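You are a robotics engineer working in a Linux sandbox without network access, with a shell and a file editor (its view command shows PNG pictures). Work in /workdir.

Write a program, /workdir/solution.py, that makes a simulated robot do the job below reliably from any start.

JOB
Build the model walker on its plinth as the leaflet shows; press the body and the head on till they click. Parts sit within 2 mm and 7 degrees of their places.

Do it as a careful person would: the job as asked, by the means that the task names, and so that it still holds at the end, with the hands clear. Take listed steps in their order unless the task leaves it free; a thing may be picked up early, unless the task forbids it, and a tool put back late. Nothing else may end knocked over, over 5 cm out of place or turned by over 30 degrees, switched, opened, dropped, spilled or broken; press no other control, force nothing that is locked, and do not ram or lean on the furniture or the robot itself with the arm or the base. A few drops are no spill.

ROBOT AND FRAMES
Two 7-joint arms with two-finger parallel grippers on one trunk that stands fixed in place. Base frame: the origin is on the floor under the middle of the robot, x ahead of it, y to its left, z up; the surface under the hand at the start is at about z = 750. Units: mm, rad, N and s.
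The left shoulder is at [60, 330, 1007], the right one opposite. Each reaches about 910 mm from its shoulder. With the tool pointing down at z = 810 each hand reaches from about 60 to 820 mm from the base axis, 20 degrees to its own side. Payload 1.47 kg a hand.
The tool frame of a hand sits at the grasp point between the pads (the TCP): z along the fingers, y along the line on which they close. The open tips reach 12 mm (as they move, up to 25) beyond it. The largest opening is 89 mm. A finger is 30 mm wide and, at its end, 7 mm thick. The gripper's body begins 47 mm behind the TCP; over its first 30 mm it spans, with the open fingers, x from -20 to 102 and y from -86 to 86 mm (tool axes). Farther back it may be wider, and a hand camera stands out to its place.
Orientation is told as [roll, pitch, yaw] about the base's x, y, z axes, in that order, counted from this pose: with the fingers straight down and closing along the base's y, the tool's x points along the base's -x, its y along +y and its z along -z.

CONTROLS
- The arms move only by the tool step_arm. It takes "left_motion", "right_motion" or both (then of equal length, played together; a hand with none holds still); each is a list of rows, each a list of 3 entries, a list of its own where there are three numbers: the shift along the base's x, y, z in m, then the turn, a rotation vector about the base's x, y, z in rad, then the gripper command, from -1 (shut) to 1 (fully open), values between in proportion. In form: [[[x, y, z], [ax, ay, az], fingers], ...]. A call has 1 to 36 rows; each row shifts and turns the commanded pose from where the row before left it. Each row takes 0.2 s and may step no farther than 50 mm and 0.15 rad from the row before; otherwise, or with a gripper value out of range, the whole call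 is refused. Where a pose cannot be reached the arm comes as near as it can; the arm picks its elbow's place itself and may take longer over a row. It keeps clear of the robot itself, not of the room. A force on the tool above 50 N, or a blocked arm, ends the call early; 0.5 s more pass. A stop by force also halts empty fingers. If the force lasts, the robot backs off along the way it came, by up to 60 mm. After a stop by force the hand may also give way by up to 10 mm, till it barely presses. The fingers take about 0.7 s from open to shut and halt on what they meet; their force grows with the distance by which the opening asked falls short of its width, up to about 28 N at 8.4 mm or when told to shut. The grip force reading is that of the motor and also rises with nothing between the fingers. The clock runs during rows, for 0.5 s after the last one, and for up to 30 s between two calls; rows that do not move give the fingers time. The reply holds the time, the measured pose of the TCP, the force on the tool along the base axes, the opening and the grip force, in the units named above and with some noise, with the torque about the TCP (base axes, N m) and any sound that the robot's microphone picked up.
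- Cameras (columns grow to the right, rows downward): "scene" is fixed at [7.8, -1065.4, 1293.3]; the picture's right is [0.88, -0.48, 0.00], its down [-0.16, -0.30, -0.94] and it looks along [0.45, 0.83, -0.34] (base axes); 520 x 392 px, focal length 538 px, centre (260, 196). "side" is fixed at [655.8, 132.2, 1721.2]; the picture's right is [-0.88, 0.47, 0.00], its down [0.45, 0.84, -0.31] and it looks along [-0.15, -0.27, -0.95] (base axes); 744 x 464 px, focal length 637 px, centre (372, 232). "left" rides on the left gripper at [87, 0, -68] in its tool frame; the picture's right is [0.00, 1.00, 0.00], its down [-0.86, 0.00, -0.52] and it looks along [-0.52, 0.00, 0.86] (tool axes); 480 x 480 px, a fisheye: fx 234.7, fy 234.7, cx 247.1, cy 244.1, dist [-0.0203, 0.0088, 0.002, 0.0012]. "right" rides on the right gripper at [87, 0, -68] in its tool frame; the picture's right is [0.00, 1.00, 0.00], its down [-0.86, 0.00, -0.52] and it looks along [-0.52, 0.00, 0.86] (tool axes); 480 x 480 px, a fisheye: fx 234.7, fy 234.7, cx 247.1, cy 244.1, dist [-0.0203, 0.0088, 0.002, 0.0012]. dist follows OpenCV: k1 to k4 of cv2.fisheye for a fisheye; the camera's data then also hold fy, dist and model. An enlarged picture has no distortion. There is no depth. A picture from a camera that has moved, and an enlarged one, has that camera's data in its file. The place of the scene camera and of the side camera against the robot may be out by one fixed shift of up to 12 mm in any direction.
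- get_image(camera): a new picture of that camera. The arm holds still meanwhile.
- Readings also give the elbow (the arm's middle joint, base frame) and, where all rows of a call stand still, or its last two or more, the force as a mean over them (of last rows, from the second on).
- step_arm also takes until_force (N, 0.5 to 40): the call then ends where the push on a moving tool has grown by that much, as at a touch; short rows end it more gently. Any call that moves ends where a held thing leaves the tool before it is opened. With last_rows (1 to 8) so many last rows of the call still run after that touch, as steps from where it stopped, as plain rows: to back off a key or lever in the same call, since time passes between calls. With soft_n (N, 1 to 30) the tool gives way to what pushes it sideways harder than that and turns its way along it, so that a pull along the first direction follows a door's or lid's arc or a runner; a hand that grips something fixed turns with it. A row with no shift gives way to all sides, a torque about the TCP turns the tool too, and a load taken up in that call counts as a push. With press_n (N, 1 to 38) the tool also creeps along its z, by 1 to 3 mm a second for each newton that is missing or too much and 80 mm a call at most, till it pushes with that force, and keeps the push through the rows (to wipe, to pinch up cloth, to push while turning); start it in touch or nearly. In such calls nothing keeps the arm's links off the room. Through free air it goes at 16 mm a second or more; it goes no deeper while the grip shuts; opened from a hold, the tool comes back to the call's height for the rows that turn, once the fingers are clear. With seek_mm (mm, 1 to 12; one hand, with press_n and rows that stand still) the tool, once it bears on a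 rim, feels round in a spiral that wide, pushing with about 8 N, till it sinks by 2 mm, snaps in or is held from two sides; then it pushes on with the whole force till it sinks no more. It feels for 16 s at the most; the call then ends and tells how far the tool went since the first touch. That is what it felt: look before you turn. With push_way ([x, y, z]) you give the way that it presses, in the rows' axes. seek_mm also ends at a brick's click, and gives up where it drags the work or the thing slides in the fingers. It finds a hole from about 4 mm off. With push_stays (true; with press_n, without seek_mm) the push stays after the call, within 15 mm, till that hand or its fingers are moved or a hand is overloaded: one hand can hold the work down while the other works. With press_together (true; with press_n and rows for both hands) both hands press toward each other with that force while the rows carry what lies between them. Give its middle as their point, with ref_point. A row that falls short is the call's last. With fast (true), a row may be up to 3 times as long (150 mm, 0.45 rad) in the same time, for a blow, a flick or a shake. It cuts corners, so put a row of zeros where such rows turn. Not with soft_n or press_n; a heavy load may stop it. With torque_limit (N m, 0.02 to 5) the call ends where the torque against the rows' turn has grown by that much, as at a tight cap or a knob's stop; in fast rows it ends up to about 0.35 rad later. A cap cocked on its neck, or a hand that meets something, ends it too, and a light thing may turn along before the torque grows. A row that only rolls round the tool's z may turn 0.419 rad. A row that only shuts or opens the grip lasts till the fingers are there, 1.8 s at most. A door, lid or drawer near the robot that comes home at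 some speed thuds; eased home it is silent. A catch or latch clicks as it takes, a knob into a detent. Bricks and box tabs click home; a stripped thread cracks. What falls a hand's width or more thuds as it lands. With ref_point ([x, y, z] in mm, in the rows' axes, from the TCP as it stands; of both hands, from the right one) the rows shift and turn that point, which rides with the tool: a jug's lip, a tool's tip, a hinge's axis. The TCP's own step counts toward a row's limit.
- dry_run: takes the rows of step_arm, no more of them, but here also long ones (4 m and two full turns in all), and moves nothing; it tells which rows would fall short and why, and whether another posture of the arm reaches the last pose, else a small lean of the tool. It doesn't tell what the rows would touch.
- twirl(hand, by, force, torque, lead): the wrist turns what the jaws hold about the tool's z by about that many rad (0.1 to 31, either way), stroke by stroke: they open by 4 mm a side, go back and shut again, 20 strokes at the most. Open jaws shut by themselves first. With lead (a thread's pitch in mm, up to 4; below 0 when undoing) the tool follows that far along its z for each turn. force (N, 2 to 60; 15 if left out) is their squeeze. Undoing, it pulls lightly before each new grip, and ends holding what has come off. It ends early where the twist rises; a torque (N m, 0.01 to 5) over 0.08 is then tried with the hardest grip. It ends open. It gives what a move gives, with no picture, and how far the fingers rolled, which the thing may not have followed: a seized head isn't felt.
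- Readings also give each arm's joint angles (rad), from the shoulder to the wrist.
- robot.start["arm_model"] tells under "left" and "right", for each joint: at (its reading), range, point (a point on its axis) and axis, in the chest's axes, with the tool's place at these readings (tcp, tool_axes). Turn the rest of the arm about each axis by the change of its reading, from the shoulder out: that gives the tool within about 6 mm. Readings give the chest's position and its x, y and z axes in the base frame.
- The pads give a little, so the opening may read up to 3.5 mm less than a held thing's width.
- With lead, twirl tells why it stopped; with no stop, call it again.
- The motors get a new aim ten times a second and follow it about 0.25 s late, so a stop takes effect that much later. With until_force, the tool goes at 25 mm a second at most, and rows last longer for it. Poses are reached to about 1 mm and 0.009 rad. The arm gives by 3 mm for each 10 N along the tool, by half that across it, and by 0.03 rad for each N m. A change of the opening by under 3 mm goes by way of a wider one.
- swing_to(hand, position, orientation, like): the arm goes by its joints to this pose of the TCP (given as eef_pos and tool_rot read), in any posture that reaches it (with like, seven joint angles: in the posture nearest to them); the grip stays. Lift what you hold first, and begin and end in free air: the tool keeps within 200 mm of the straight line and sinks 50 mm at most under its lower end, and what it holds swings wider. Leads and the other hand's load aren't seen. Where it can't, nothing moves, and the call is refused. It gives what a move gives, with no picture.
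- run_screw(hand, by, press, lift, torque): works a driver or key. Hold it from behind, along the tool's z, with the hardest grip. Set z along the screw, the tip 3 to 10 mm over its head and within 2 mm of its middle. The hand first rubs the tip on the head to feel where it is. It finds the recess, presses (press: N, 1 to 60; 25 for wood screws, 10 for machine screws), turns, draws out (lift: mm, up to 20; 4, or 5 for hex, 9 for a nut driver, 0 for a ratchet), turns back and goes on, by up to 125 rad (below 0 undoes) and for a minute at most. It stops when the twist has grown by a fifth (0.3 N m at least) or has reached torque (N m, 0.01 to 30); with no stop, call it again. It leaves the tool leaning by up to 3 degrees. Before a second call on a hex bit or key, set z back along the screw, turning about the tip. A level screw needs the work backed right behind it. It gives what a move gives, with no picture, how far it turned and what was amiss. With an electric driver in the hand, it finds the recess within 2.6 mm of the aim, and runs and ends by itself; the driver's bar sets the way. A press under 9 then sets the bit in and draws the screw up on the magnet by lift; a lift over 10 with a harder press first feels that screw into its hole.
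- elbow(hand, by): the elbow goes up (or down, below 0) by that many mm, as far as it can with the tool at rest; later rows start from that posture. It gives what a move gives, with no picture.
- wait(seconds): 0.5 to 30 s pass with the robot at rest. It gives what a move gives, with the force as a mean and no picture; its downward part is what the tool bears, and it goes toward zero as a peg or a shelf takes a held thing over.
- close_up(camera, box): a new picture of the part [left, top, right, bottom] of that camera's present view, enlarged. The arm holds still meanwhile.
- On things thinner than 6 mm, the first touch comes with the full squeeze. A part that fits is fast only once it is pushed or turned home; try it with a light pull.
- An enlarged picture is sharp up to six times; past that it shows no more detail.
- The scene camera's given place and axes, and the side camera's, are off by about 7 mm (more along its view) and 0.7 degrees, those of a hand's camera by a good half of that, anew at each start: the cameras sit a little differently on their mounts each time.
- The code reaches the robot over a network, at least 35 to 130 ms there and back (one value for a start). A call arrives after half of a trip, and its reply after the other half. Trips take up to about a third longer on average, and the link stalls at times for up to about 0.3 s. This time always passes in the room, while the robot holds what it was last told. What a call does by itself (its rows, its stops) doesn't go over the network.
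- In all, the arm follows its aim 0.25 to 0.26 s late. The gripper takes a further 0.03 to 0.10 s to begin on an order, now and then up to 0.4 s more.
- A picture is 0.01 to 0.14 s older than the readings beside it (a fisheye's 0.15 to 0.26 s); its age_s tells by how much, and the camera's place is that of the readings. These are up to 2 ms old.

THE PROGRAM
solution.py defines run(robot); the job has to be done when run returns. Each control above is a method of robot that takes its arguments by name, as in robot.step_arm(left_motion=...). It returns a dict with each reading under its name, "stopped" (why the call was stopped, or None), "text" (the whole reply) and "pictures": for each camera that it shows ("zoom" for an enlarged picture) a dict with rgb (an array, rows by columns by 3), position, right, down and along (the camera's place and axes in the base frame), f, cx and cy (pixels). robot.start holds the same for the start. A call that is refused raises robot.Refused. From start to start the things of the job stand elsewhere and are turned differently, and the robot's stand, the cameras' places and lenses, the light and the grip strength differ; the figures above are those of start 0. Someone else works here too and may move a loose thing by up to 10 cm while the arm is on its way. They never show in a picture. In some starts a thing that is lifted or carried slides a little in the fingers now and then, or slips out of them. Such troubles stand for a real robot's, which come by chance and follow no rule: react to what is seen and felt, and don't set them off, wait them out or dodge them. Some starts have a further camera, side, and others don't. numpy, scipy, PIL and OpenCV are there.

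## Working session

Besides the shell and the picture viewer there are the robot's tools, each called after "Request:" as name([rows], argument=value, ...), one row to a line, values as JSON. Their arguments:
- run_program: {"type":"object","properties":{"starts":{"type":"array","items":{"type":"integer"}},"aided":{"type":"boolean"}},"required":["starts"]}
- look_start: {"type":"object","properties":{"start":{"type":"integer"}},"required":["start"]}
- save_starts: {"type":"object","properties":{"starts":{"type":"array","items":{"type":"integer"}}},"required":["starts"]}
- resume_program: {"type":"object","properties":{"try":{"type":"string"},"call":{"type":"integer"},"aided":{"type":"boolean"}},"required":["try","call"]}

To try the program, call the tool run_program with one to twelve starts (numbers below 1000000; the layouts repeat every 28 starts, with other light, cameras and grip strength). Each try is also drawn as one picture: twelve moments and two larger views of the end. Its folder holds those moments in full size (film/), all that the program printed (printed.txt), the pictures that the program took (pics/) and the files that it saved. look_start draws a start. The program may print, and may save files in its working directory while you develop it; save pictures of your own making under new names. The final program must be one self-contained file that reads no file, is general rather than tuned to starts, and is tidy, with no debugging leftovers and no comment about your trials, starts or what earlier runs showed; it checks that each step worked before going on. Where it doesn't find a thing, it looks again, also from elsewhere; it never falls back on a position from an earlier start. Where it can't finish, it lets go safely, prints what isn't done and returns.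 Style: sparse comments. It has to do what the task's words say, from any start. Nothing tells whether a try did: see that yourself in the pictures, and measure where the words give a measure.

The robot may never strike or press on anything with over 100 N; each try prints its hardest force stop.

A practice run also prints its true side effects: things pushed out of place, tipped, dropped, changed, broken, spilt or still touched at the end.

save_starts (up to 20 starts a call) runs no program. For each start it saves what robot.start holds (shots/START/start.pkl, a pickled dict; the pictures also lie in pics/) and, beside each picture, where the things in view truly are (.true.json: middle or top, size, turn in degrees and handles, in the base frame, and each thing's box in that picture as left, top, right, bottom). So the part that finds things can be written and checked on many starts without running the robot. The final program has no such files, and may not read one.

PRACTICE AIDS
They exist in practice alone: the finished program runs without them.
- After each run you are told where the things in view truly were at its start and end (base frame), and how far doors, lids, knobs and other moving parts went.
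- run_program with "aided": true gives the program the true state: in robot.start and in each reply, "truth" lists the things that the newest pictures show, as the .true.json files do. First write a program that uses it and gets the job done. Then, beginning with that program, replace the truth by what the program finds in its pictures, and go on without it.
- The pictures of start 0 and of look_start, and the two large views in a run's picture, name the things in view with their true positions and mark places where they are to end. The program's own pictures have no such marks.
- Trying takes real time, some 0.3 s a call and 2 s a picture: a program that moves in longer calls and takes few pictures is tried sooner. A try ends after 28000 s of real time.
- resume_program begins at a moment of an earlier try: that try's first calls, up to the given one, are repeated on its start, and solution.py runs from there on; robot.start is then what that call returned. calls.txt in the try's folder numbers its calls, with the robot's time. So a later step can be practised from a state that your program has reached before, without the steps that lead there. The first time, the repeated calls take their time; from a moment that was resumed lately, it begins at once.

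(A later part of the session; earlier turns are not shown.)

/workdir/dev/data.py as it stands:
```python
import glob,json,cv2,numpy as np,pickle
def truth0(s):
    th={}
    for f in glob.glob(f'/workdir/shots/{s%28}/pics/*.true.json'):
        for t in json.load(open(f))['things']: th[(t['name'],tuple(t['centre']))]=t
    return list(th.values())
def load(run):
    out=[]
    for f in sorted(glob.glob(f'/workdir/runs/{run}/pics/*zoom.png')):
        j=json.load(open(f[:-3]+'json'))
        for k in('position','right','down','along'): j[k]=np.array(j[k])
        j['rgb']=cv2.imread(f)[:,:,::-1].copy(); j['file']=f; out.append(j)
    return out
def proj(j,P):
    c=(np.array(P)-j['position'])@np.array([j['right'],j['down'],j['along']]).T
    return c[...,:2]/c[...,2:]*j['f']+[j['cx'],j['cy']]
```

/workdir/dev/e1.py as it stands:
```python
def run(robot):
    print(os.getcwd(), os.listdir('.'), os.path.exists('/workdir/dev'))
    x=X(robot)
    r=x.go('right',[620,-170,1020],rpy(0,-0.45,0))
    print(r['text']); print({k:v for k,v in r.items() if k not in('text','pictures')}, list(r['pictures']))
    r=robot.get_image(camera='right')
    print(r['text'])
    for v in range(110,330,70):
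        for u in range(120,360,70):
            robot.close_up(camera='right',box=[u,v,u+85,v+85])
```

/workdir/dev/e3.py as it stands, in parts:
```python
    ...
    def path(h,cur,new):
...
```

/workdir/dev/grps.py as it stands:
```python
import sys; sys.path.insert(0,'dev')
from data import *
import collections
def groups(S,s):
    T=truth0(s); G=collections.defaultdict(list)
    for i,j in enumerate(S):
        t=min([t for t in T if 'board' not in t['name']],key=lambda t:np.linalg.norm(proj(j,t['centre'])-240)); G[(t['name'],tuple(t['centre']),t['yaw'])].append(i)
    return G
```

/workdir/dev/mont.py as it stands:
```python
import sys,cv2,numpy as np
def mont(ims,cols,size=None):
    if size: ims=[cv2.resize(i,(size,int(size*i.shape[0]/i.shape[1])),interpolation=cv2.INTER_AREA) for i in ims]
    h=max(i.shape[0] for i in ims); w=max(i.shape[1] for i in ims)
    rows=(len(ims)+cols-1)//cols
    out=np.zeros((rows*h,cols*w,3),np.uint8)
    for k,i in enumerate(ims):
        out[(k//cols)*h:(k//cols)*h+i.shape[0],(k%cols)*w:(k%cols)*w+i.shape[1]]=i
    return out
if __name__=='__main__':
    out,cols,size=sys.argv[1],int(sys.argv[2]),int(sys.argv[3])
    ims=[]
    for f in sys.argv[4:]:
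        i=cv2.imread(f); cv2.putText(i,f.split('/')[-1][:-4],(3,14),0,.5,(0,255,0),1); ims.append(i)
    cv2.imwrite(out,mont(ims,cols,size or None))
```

View /workdir/pics/m.png

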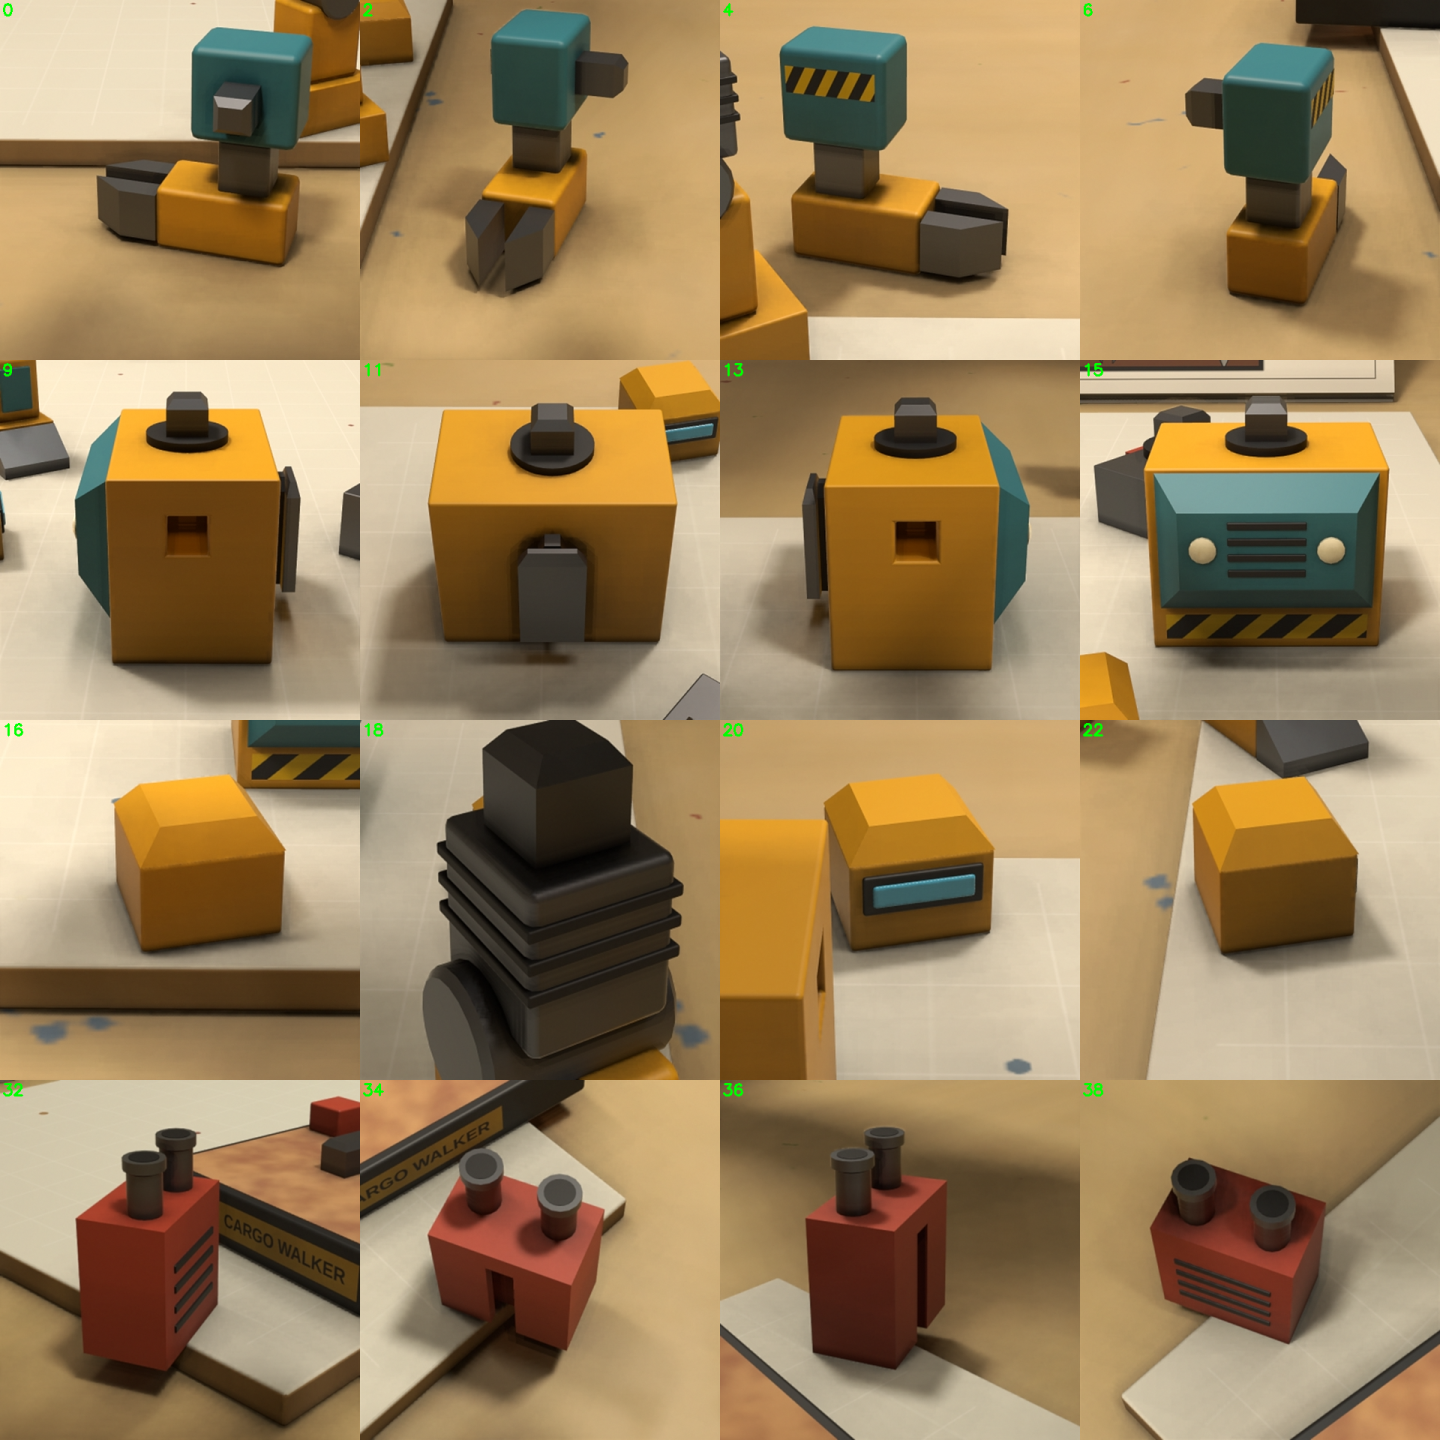

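```bash
mkdir -p /workdir/src && cd /workdir/src && cat > a_geom.py <<'EOF'
"""Builds the model walker on its plinth. Units: mm, rad, N. Poses are 4x4 matrices."""
import itertools
import math

import cv2
import numpy as np
from scipy.spatial import ConvexHull, cKDTree
from scipy.spatial.transform import Rotation

# ---------------------------------------------------------------- geometry

X, Y, Z = np.eye(3)


def unit(v):
    v = np.asarray(v, float)
    return v / np.maximum(np.linalg.norm(v, axis=-1, keepdims=True), 1e-12)


def rot(v):
    return cv2.Rodrigues(np.asarray(v, float))[0]


def rotvec(R):
    return Rotation.from_matrix(R[:3, :3]).as_rotvec()


def pose(p=(0, 0, 0), R=np.eye(3)):
    T = np.eye(4)
    T[:3, :3], T[:3, 3] = R, p
    return T


def inv(T):
    return pose(-T[:3, :3].T @ T[:3, 3], T[:3, :3].T)


def apply(T, points):
    return np.asarray(points) @ T[:3, :3].T + T[:3, 3]


def shifted(T, d):
    return pose(T[:3, 3] + d, T[:3, :3])


def turned(T, w, about):
    R = rot(w)
    return pose(about + R @ (T[:3, 3] - about), R @ T[:3, :3])


def gap(A, B, point=(0, 0, 0)):
    """Distance (at a point of the body) and angle between two poses."""
    cos = (np.trace(A[:3, :3].T @ B[:3, :3]) - 1) / 2
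    return np.linalg.norm(apply(A, point) - apply(B, point)), math.acos(min(1, max(-1, cos)))


def angle(a, b):
    return math.acos(min(1, max(-1, float(unit(a) @ unit(b)))))


def tilt(T):
    return angle(T[:3, 2], Z)


def heading(T):
    return math.atan2(T[1, 0] - T[0, 1], T[0, 0] + T[1, 1])


def wrap(a):
    return (a + math.pi) % (2 * math.pi) - math.pi


def arc(a, b):
    """The shortest rotation that takes direction a to b."""
    axis = np.cross(a, b)
    if np.linalg.norm(axis) < 1e-6:
        axis = np.cross(a, X if abs(unit(a)[0]) < .9 else Y)
    return rot(unit(axis) * angle(a, b))


def sphere(n):
    k = np.arange(n) + .5
    z, a = 1 - 2 * k / n, k * math.pi * (3 - 5 ** .5)
    return np.c_[np.sqrt(1 - z * z) * np.cos(a), np.sqrt(1 - z * z) * np.sin(a), z]


def box(x, y, z, r=0):
    """Corners of a box given by its three ranges (a number: symmetric), rounded by r."""
    spans = np.array([(-s, s) if np.isscalar(s) else s for s in (x, y, z)], float)
    if not r:
        return np.array(list(itertools.product(*spans)))
    octant = unit([d for d in itertools.product(range(3), repeat=3) if sum(d) == 2])
    middle, half = spans.mean(1), np.abs(np.diff(spans)[:, 0]) / 2 - r
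    return np.vstack([middle + np.array(s) * (half + r * octant)
                      for s in itertools.product((-1, 1), repeat=3)])


def disc(axis, centre, radius, n=16):
    a = np.arange(n) * 2 * math.pi / n
    return np.roll(np.c_[0 * a, np.cos(a), np.sin(a)], axis, 1) * radius * 1.01 + centre


def rod(axis, centre, radius, span):
    return np.vstack([disc(axis, np.add(centre, np.eye(3)[axis] * s), radius) for s in span])


def peg(x, y, z0, z1, chamfer, inset):
    return np.vstack([box(x, y, (z0, z1 - chamfer)), box(x - inset, y - inset, (z1, z1))])


YELLOW, TEAL, RED, GREY, CLAY, WHITE, WOOD, PLAIN = range(8)


class Shape:
    """A union of coloured convex solids, each given by its corner points."""

    def __init__(self, solids, step=1.5):
        self.colours = np.array([c for c, _ in solids] + [-1])
        self.solids = [np.asarray(v, float) for _, v in solids]
        self.corners = np.vstack(self.solids)
        self.low, self.high = self.corners.min(0), self.corners.max(0)
        self.centre = (self.low + self.high) / 2
        self.radius = np.linalg.norm(self.corners - self.centre, axis=1).max()
        self.hull = self.corners[ConvexHull(self.corners).vertices]
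        self.planes, self.facets, edges = [], [], []
        for k, verts in enumerate(self.solids):
            hull = ConvexHull(verts)
            eq = hull.equations
            self.planes.append(eq[np.unique(eq.round(4), axis=0, return_index=True)[1]])
            self.facets += [(k, verts[tri], e[:3]) for tri, e in zip(hull.simplices, eq)]
            for i, (tri, around) in enumerate(zip(hull.simplices, hull.neighbors)):
                for m, j in enumerate(around):
                    if j > i and eq[i, :3] @ eq[j, :3] < .9999:
                        a, b = verts[np.delete(tri, m)]
                        length = np.linalg.norm(b - a)
                        n = int(length / step + .5)
                        edges += [np.r_[a + (b - a) * (s + .5) / n, (b - a) / length, eq[i, :3], eq[j, :3], k]
                                  for s in range(n)]
        self.edges = np.array(edges)
        self.balls = np.array([np.r_[v.mean(0), np.linalg.norm(v - v.mean(0), axis=1).max()]
                               for v in self.solids])

    def cast(self, origin, rays):
        """For unit rays from one origin: how far off the first solid is, and its number (-1: none)."""
        depth, first = np.full(len(rays), np.inf), np.full(len(rays), -1)
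        to = self.balls[:, :3] - origin
        near = (to ** 2).sum(1) - (rays @ to.T) ** 2 < self.balls[:, 3] ** 2
        for k in np.flatnonzero(near.any(0)):
            i = np.flatnonzero(near[:, k])
            normals, offsets = self.planes[k][:, :3], self.planes[k][:, 3]
            slope = normals @ rays[i].T + 1e-12
            t = -(normals @ origin + offsets)[:, None] / slope
            enter = np.where(slope < 0, t, 0).max(0)
            hit = (enter < np.where(slope > 0, t, np.inf).min(0)) & (enter < depth[i])
            depth[i[hit]], first[i[hit]] = enter[hit], k
        return depth, first

    def distance(self, points):
        """About how far points are from the shape; below zero inside."""
        return np.min([(p[:, :3] @ points.T + p[:, 3:]).max(0) for p in self.planes], axis=0)

    def surface(self, step):
        """Points spread over the outer surface, with their normals and colours."""
        rng = np.random.default_rng(0)
        solid, corners, normals = (np.array(v) for v in zip(*self.facets))
        area = np.linalg.norm(np.cross(corners[:, 1] - corners[:, 0], corners[:, 2] - corners[:, 0]), axis=1) / 2
        i = np.searchsorted(np.cumsum(area), np.arange(step ** 2 / 2, area.sum() - 1e-6, step ** 2))
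        points = np.einsum('nk,nkd->nd', rng.dirichlet((1, 1, 1), len(i)), corners[i])
        outer = self.distance(points + .05 * normals[i]) > 0
        return points[outer], normals[i][outer], self.colours[solid[i]][outer]
EOF
cd ../dev; cat > fitdev.py <<'EOF'
import sys; sys.path.insert(0,'/workdir/dev')
exec(open('/workdir/src/a_geom.py').read())
from grps import *
def camT(j):
    R=np.array([j['right'],j['down'],j['along']]).T; U,_,V=np.linalg.svd(R); return pose(j['position'],U@V)
def project(j,C,P):
    c=apply(inv(C),P); return c[:,:2]/c[:,2:]*j['f']*j.get('fs',1)+[j['cx']+j.get('dx',0),j['cy']+j.get('dy',0)]
def visible(sh,M):
    # M: camera pose in the part frame
    o=M[:3,3]; E=sh.edges; d=E[:,:3]-o; L=np.linalg.norm(d,axis=1); d=d/L[:,None]
    a=(d*E[:,6:9]).sum(1); b=(d*E[:,9:12]).sum(1)
    sil=a*b<0; cre=(a<-.15)&(b<-.15)&((E[:,6:9]*E[:,9:12]).sum(1)<.62+.25*(sh.sharp[E[:,12].astype(int)]))
    i=np.flatnonzero(sil|cre)
    out=unit(np.cross(d[i],E[i,3:6])); out*=np.sign((out*(E[i,6:9]+E[i,9:12])).sum(1)+1e-9)[:,None]
    din,kin=sh.cast(o,unit(E[i,:3]-.25*out-o)); dout,kout=sh.cast(o,unit(E[i,:3]+.25*out-o))
    k=E[i,12].astype(int)
    ok=(kin==k)&np.where(sil[i],(dout>L[i]-.5)&((sh.colours[kout]!=sh.colours[k])|(dout>L[i]+3)),kout==k)
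    return i[ok],out[ok],sil[i][ok]
def measure(j,uv,n,K,step=1.):
    im=j.setdefault('fl',cv2.GaussianBlur(j['rgb'].astype(np.float32),(0,0),.6))
    s=np.arange(-K-1,K+2)*step; t=np.c_[-n[:,1],n[:,0]]
    prof=0
    for a in(-1.5,0,1.5):
        p=(uv[:,None]+s[None,:,None]*n[:,None]+a*t[:,None]).astype(np.float32)
        prof=prof+cv2.remap(im,p[...,0],p[...,1],cv2.INTER_LINEAR,borderMode=cv2.BORDER_REPLICATE)/3
    g=np.linalg.norm(prof[:,2:]-prof[:,:-2],axis=2); s=s[1:-1]
    gn=g/(prof[:,1:-1].mean(2)+40)
    pk=(g[:,1:-1]>=g[:,2:])&(g[:,1:-1]>g[:,:-2])
    sc=pk*np.tanh(gn[:,1:-1]/.3)*np.exp(-.5*(s[1:-1]/(K*step*.6))**2)
    b=sc.argmax(1)+1; r=np.arange(len(b))
    off=.5*(g[r,b-1]-g[r,b+1])/np.minimum(g[r,b-1]-2*g[r,b]+g[r,b+1],-1e-6)
    w=np.tanh(gn[r,b]/.2)**2*(sc.max(1)>0)*((uv>3)&(uv<476)).all(1)
    return s[b]+np.clip(off,-.5,.5)*step,w
def mk(fn,par):
    so=fn(type('P',(),par)); sh=Shape(so,step=1.0); sh.sharp=np.array([len(v)<=20 for _,v in so]); return sh
def bary(sh,i):
    # each edge sample as a blend of two corners
    E=sh.edges[i]; base=np.cumsum([0]+[len(v) for v in sh.solids]); A=np.zeros(len(i),int);B=A.copy();F=np.zeros(len(i))
    for k in np.unique(E[:,12]).astype(int):
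        m=np.flatnonzero(E[:,12]==k); V=sh.solids[k]; d=V[None]-E[m,None,:3]; al=(d*E[m,None,3:6]).sum(2)
        perp=np.linalg.norm(d-al[...,None]*E[m,None,3:6],axis=2)
        a=np.where((perp<1e-3)&(al<=0),al,-1e9).argmax(1); b=np.where((perp<1e-3)&(al>0),al,1e9).argmin(1); r=np.arange(len(m))
        A[m]=a+base[k];B[m]=b+base[k];F[m]=-al[r,a]/(al[r,b]-al[r,a])
    return A,B,F
def step6(T,d): return T@pose(d[:3],rot(d[3:]))
def overlay(j,C,sh,T,scale=2,crop=None):
    i,out,sil=visible(sh,inv(T)@C); uv=project(j,C,apply(T,sh.edges[i,:3]))
    im=cv2.resize(j['rgb'][:,:,::-1],None,fx=scale,fy=scale,interpolation=cv2.INTER_CUBIC)
    im=(255*(im/255.)**.75).astype(np.uint8)
    for p,s in zip((uv+.5)*scale-.5,sil): cv2.circle(im,(int(round(p[0])),int(round(p[1]))),1,(0,255,0) if s else (255,0,255),-1)
    c=((uv.min(0)+uv.max(0))/2*scale); r=(uv.max(0)-uv.min(0)).max()/2*scale+12
    M=np.array([[-1,0,c[0]+r],[0,-1,c[1]+r]],float)
    return cv2.warpAffine(im,M,(int(2*r),int(2*r)))
def ortho(j,C,T,axis,val,ur,vr,sc=10,flip=1):
    u=np.arange(ur[0],ur[1],1/sc); v=np.arange(vr[1],vr[0],-1/sc); U,V=np.meshgrid(u,v)
    P=np.zeros(U.shape+(3,)); ax=[a for a in range(3) if a!=axis]; P[...,ax[0]]=U;P[...,ax[1]]=V;P[...,axis]=val
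    uv=project(j,C,apply(T,P.reshape(-1,3))).reshape(U.shape+(2,)).astype(np.float32)
    im=cv2.remap(j['rgb'][:,:,::-1],uv[...,0],uv[...,1],cv2.INTER_CUBIC); im=(255*(im/255.)**.7).astype(np.uint8)
    g=im.copy()
    for a in range(int(np.ceil(ur[0]/5))*5,int(ur[1]),5):
        x=int(round((a-ur[0])*sc)); cv2.line(g,(x,0),(x,9999),(0,255,0),1)
        if a%10==0: cv2.putText(im,str(a),(x+1,12),0,.4,(0,0,255),1);cv2.putText(g,str(a),(x+1,12),0,.4,(0,0,255),1)
    for a in range(int(np.ceil(vr[0]/5))*5,int(vr[1]),5):
        y=int(round((vr[1]-a)*sc)); cv2.line(g,(0,y),(9999,y),(0,255,0),1)
        if a%10==0: cv2.putText(im,str(a),(1,y-1),0,.4,(0,0,255),1);cv2.putText(g,str(a),(1,y-1),0,.4,(0,0,255),1)
    return cv2.addWeighted(im,.65,g,.35,0)
EOF
cat > models.py <<'EOF'
def plinth(p):
    return [(GREY,box(p.hx,p.hy,(0,p.h),p.r)),
      (CLAY,box(p.cx,p.cy,(p.h-1,p.ch))),
      *[(GREY,peg(p.sx,p.sy,p.ch-.5,p.sz,p.sc,p.si)+(s*p.sp,p.so,0)) for s in(-1,1)],
      (TEAL,box((p.tx0,p.tx1),(p.ty0,p.ty1),(p.ch-1,p.tz),p.tr)),
      (RED,box((p.rx0,p.rx1),(p.ry0,p.ry1),(p.ch-1,p.rz),p.tr)),
      (YELLOW,box(p.lx,(-p.hy-.3,-p.hy+1),(p.lz0,p.lz1)))]
def leg(p):
    return [(YELLOW,box(p.fx,(p.fy0,p.fy1),(0,p.fz))),
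      (GREY,np.vstack([box(p.tx,(p.fy0,p.fy0),(0,p.tz)),box(p.tx1,(p.ty,p.ty),(0,p.tz1))])),
      (YELLOW,box(p.sx,(p.sy0,p.sy1),(p.fz-2,p.sz),p.sr)),
      (TEAL,box(p.px,(p.py,p.sy0+1),(p.pz0,p.pz1))),
      (GREY,rod(0,(0,p.ky,p.kz),p.kr,(-p.kx,p.kx))),
      (GREY,box(p.ux,(p.uy0,p.uy1),(p.sz,p.uz),p.ur)),
      *[(GREY,box(p.rx,(p.ry0,p.ry1),(p.rz+k*p.rs-p.rt,p.rz+k*p.rs+p.rt))) for k in(-1,0,1)],
      (GREY,peg(p.gx,p.gx,p.uz-.5,p.gz,p.gc,p.gi))]
def hip(p):
    return [(GREY,box(p.hx,p.hy,(0,p.h))),
      (GREY,rod(2,(0,0,0),p.dr,(p.h-.5,p.dz))),
      (GREY,peg(p.gx,p.gx,p.dz-.5,p.gz,p.gc,p.gi)),
      (RED,np.vstack([box(p.px,(p.py,-p.hy+.5),(p.pzm,p.pz1)),box(p.px0,(p.py,-p.hy+.5),(p.pz0,p.pz0))]))]
def body(p):
    return [(YELLOW,box(p.hx,p.hy,(0,p.h))),
      (GREY,rod(2,(0,p.dy,0),p.dr,(p.h-.5,p.dz))),
      (GREY,peg(p.gx,p.gx,p.dz-.5,p.gz,p.gc,p.gi)+(0,p.dy,0)),
      (TEAL,np.vstack([box(p.cx0,(-p.hy,-p.hy),(p.cz0,p.cz1)),box(p.cx1,(p.cy,p.cy),(p.cz2,p.cz3))])),
      (GREY,peg(p.tx,(p.ty1-p.ty0)/2,p.tz0,p.tz1,p.tc,0)*0+np.vstack([box(p.tx,(p.ty0,p.ty1),(p.tz0,p.tz1-p.tc)),box(p.tx-p.ti,(p.ty0+p.tj,p.ty1-p.tk),(p.tz1,p.tz1))])+(0,0,0)),
      (GREY,box(p.wx,(p.hy-.5,p.ty0+.5),(p.tz0,p.tz1))),
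      (PLAIN,box(p.hx+.05,(p.oy-p.ow,p.oy+p.ow),(p.oz-p.oh,p.oz+p.oh))),
      (PLAIN,box(p.lx,(-p.hy-.3,-p.hy+1),(p.lz0,p.lz1)))]
def engine(p):
    return [(RED,box(p.hx,p.hy,(0,p.h))),
      *[(GREY,rod(2,(s*p.px,p.py,0),r,z)) for s in(-1,1) for r,z in((p.pr,(p.h-.5,p.cz0)),(p.cr,(p.cz0,p.cz1)))],
      (PLAIN,box(p.sx,(-p.hy-.05,-p.hy+1),(0,p.sz))),
      *[(GREY,box(p.vx,(p.hy-1,p.vy),(p.vz+k*p.vs-p.vt,p.vz+k*p.vs+p.vt))) for k in range(4)]]
def armbase(p,s):
    return [(TEAL,box(p.sx,p.sy,(p.sz0,p.sz1),p.sr)),
      (GREY,box(p.ux,(p.uy0,p.uy1),(p.fz-1,p.sz0+1))),
      (YELLOW,box(p.fx,(p.fy0,p.fy1),(0,p.fz),p.fr)),
      (GREY,peg(p.gx,p.gw,p.sx-.5,p.gl,p.gc,p.gi)[:,::-1]*(s,1,1)+(0,p.gy,p.gz)),
      (PLAIN,box((-s*(p.sx+.3),-s*(p.sx-1)),p.ly,(p.lz0,p.lz1)))]
def claw(p):
    return armbase(p,1)+[(GREY,np.vstack([box((s*p.cx0,s*p.cx1),(p.fy0+.5,p.cym),(p.cz0,p.cz1)),box((s*p.cx0,s*p.cx2),(p.cy,p.cy),(p.cz2,p.cz3))])) for s in(-1,1)]
def drill(p):
    return armbase(p,-1)+[(GREY,np.vstack([disc(1,(0,p.fy0,p.dz),p.dr),disc(1,(0,p.dy,p.dz),.4)]))]
def head(p):
    return [(YELLOW,np.vstack([box(p.hx,p.hy,(0,p.h)),box(p.tx,(p.ty0,p.ty1),(p.tz,p.tz))])),
      (GREY,box(p.vx,(p.vy,-p.hy+1),(p.vz0,p.vz1))),
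      (TEAL,box(p.wx,(p.wy,-p.hy+1),(p.wz0,p.wz1)))]
ARM=dict(sx=9,sy=11.5,sz0=27,sz1=51,sr=2,ux=5.5,uy0=-5.5,uy1=5.5,fx=8,fy0=-20,fy1=10,fz=16,fr=1.5,gx=4,gw=4,gl=20,gc=2,gi=1.5,gy=0,gz=37,ly=9.5,lz0=38,lz1=44)
PAR=dict(
 plinth=dict(hx=58,hy=42,h=16,r=1,cx=56,cy=40,ch=17,sx=4.5,sy=7,sz=25,sc=2,si=1.5,sp=13,so=0,tx0=38,tx1=54,ty0=16,ty1=32,tz=32,tr=.8,rx0=-53,rx1=-39,ry0=22,ry1=36,rz=27,lx=26,lz0=3,lz1=13),
 leg=dict(fx=11.5,fy0=-16,fy1=14,fz=13,tx=11.5,tz=13,tx1=10,ty=-28,tz1=3,sx=9,sy0=-9,sy1=9,sz=34,sr=1.5,px=5.5,py=-10,pz0=18,pz1=30,ky=0,kz=37,kr=6.5,kx=10,ux=7.5,uy0=-7.5,uy1=7.5,uz=58,ur=1.2,rx=8.2,ry0=-8.2,ry1=8.2,rz=52,rs=3,rt=.5,gx=4.5,gz=67,gc=2,gi=1.5),
 hip=dict(hx=24.5,hy=13,h=19,dr=11,dz=21,gx=6,gz=31,gc=2,gi=1.5,px=8,py=-17,pzm=9,pz1=17,px0=5,pz0=1),
 body=dict(hx=25,hy=17,h=42,dr=9,dz=44,dy=0,gx=4,gz=52,gc=2,gi=1.5,cx0=23,cz0=10,cz1=41,cx1=19,cy=-23,cz2=15,cz3=35,tx=7,ty0=20,ty1=23,tz0=10,tz1=38,tc=3,ti=2,tj=.5,tk=.5,wx=2,oy=0,ow=4.8,oz=30,oh=4.8,lx=22,lz0=2,lz1=8),
 engine=dict(hx=17,hy=10,h=35,px=9,py=2,pr=3.5,cz0=44.5,cz1=47,cr=4.5,sx=3,sz=31,vx=12,vy=11,vz=7,vs=5,vt=1),
 claw=dict(ARM,cx0=3,cx1=8.5,cym=-30,cz0=2,cz1=14,cx2=3.6,cy=-37,cz2=3,cz3=13),
 drill=dict(ARM,dz=8,dr=7.5,dy=-39),
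 head=dict(hx=12,hy=11,h=14,tx=8,ty0=-6,ty1=8,tz=21,vx=10,vy=-11.6,vz0=6,vz1=12,wx=8.5,wy=-12.2,wz0=7.5,wz1=10.5))
NAME={'display plinth':'plinth','walker leg':'leg','walker hip block':'hip','walker body':'body','engine pack':'engine','claw arm':'claw','drill arm':'drill','walker head':'head'}
EOF
cat > init.py <<'EOF'
exec(open('/workdir/dev/fitdev.py').read()); exec(open('/workdir/dev/models.py').read())
SH={k:mk(globals()[k],v) for k,v in PAR.items()}
OBS=[];POS={};CAL={}
for run,s,nr in(('007_start17',17,40),('008_start12',12,24)):
    S=load(run)
    for (name,c,yaw),idx in groups(S,s).items():
        k=NAME[name]; sh=SH[k]; R=rot(Z*np.radians(yaw)); t=[t for t in truth0(s) if tuple(t['centre'])==c][0]
        T=pose(np.array(c)-R@sh.centre,R); T[2,3]=t['foot_top_z'][0]; POS[(s,c)]=T
        for i in idx:
            cam=(s,'right' if i<nr else 'left'); CAL[cam]=np.eye(4); OBS.append(dict(j=S[i],i=i,cam=cam,obj=(s,c),k=k))
# coarse hand-eye from best 2D shifts
from scipy.optimize import least_squares
for cam in CAL:
    rows=[]
    for o in OBS:
        if o['cam']!=cam: continue
        j=o['j'];C=camT(j);sh=SH[o['k']];T=POS[o['obj']]
        i,out,sil=visible(sh,inv(T)@C); i=i[sil];out=out[sil]
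        uv=project(j,C,apply(T,sh.edges[i,:3])); n=unit(project(j,C,apply(T,sh.edges[i,:3]+out))-uv)
        im=cv2.GaussianBlur(j['rgb'].astype(np.float32),(0,0),2); gx=cv2.Sobel(im,-1,1,0);gy=cv2.Sobel(im,-1,0,1)
        d=np.array([(a,b) for a in range(-44,45,2) for b in range(-44,45,2)]); p=np.clip((uv[None]+d[:,None]).round().astype(int),0,479)
        g=np.linalg.norm(gx[p[...,1],p[...,0]]*n[:,0,None]+gy[p[...,1],p[...,0]]*n[:,1,None],axis=2)
        b=d[np.tanh(g/80).mean(1).argmax()]; P=apply(T,sh.centre)[None]; rows.append((j,C,P,project(j,C,P)[0]+b))
    f=lambda x:np.concatenate([project(j,step6(C,x),P)[0]-u for j,C,P,u in rows]+[x[:3]/2,x[3:]/.004])
    r=least_squares(f,np.zeros(6),loss='cauchy',f_scale=4); CAL[cam]=step6(np.eye(4),r.x); print(cam,r.x.round(4),np.median(abs(r.fun)))
pickle.dump((OBS,POS,CAL,PAR),open('/workdir/dev/state.pkl','wb'))
from mont import mont
ims=[]
for k in SH:
    os_=[o for o in OBS if o['k']==k]
    for o in (os_[0],os_[3],os_[5]):
        ims.append(overlay(o['j'],camT(o['j'])@CAL[o['cam']],SH[k],POS[o['obj']],1))
cv2.imwrite('/workdir/pics/m.png',mont(ims,6,300))
EOF
time python3 init.py
```

```text
(17, 'right') [-4.1050e-01  8.5360e-01 -1.4765e+00  2.0000e-03 -2.0000e-04  3.2000e-03] 1.751563120812449
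(17, 'left') [9.6740e-01 9.4740e-01 1.8299e+00 6.0000e-03 4.0000e-03 7.0000e-04] 2.1228883661980547
(12, 'right') [1.1241e+00 2.8878e+00 5.1866e+00 5.0800e-02 8.4000e-03 2.3000e-03] 1.795921945383867
(12, 'left') [-4.7412e+00  2.4303e+00 -6.8200e+00  3.0300e-02  9.0000e-04 -7.0000e-04] 2.557790861934252
real	0m13.092s
user	0m12.122s
sys	0m0.989s
```

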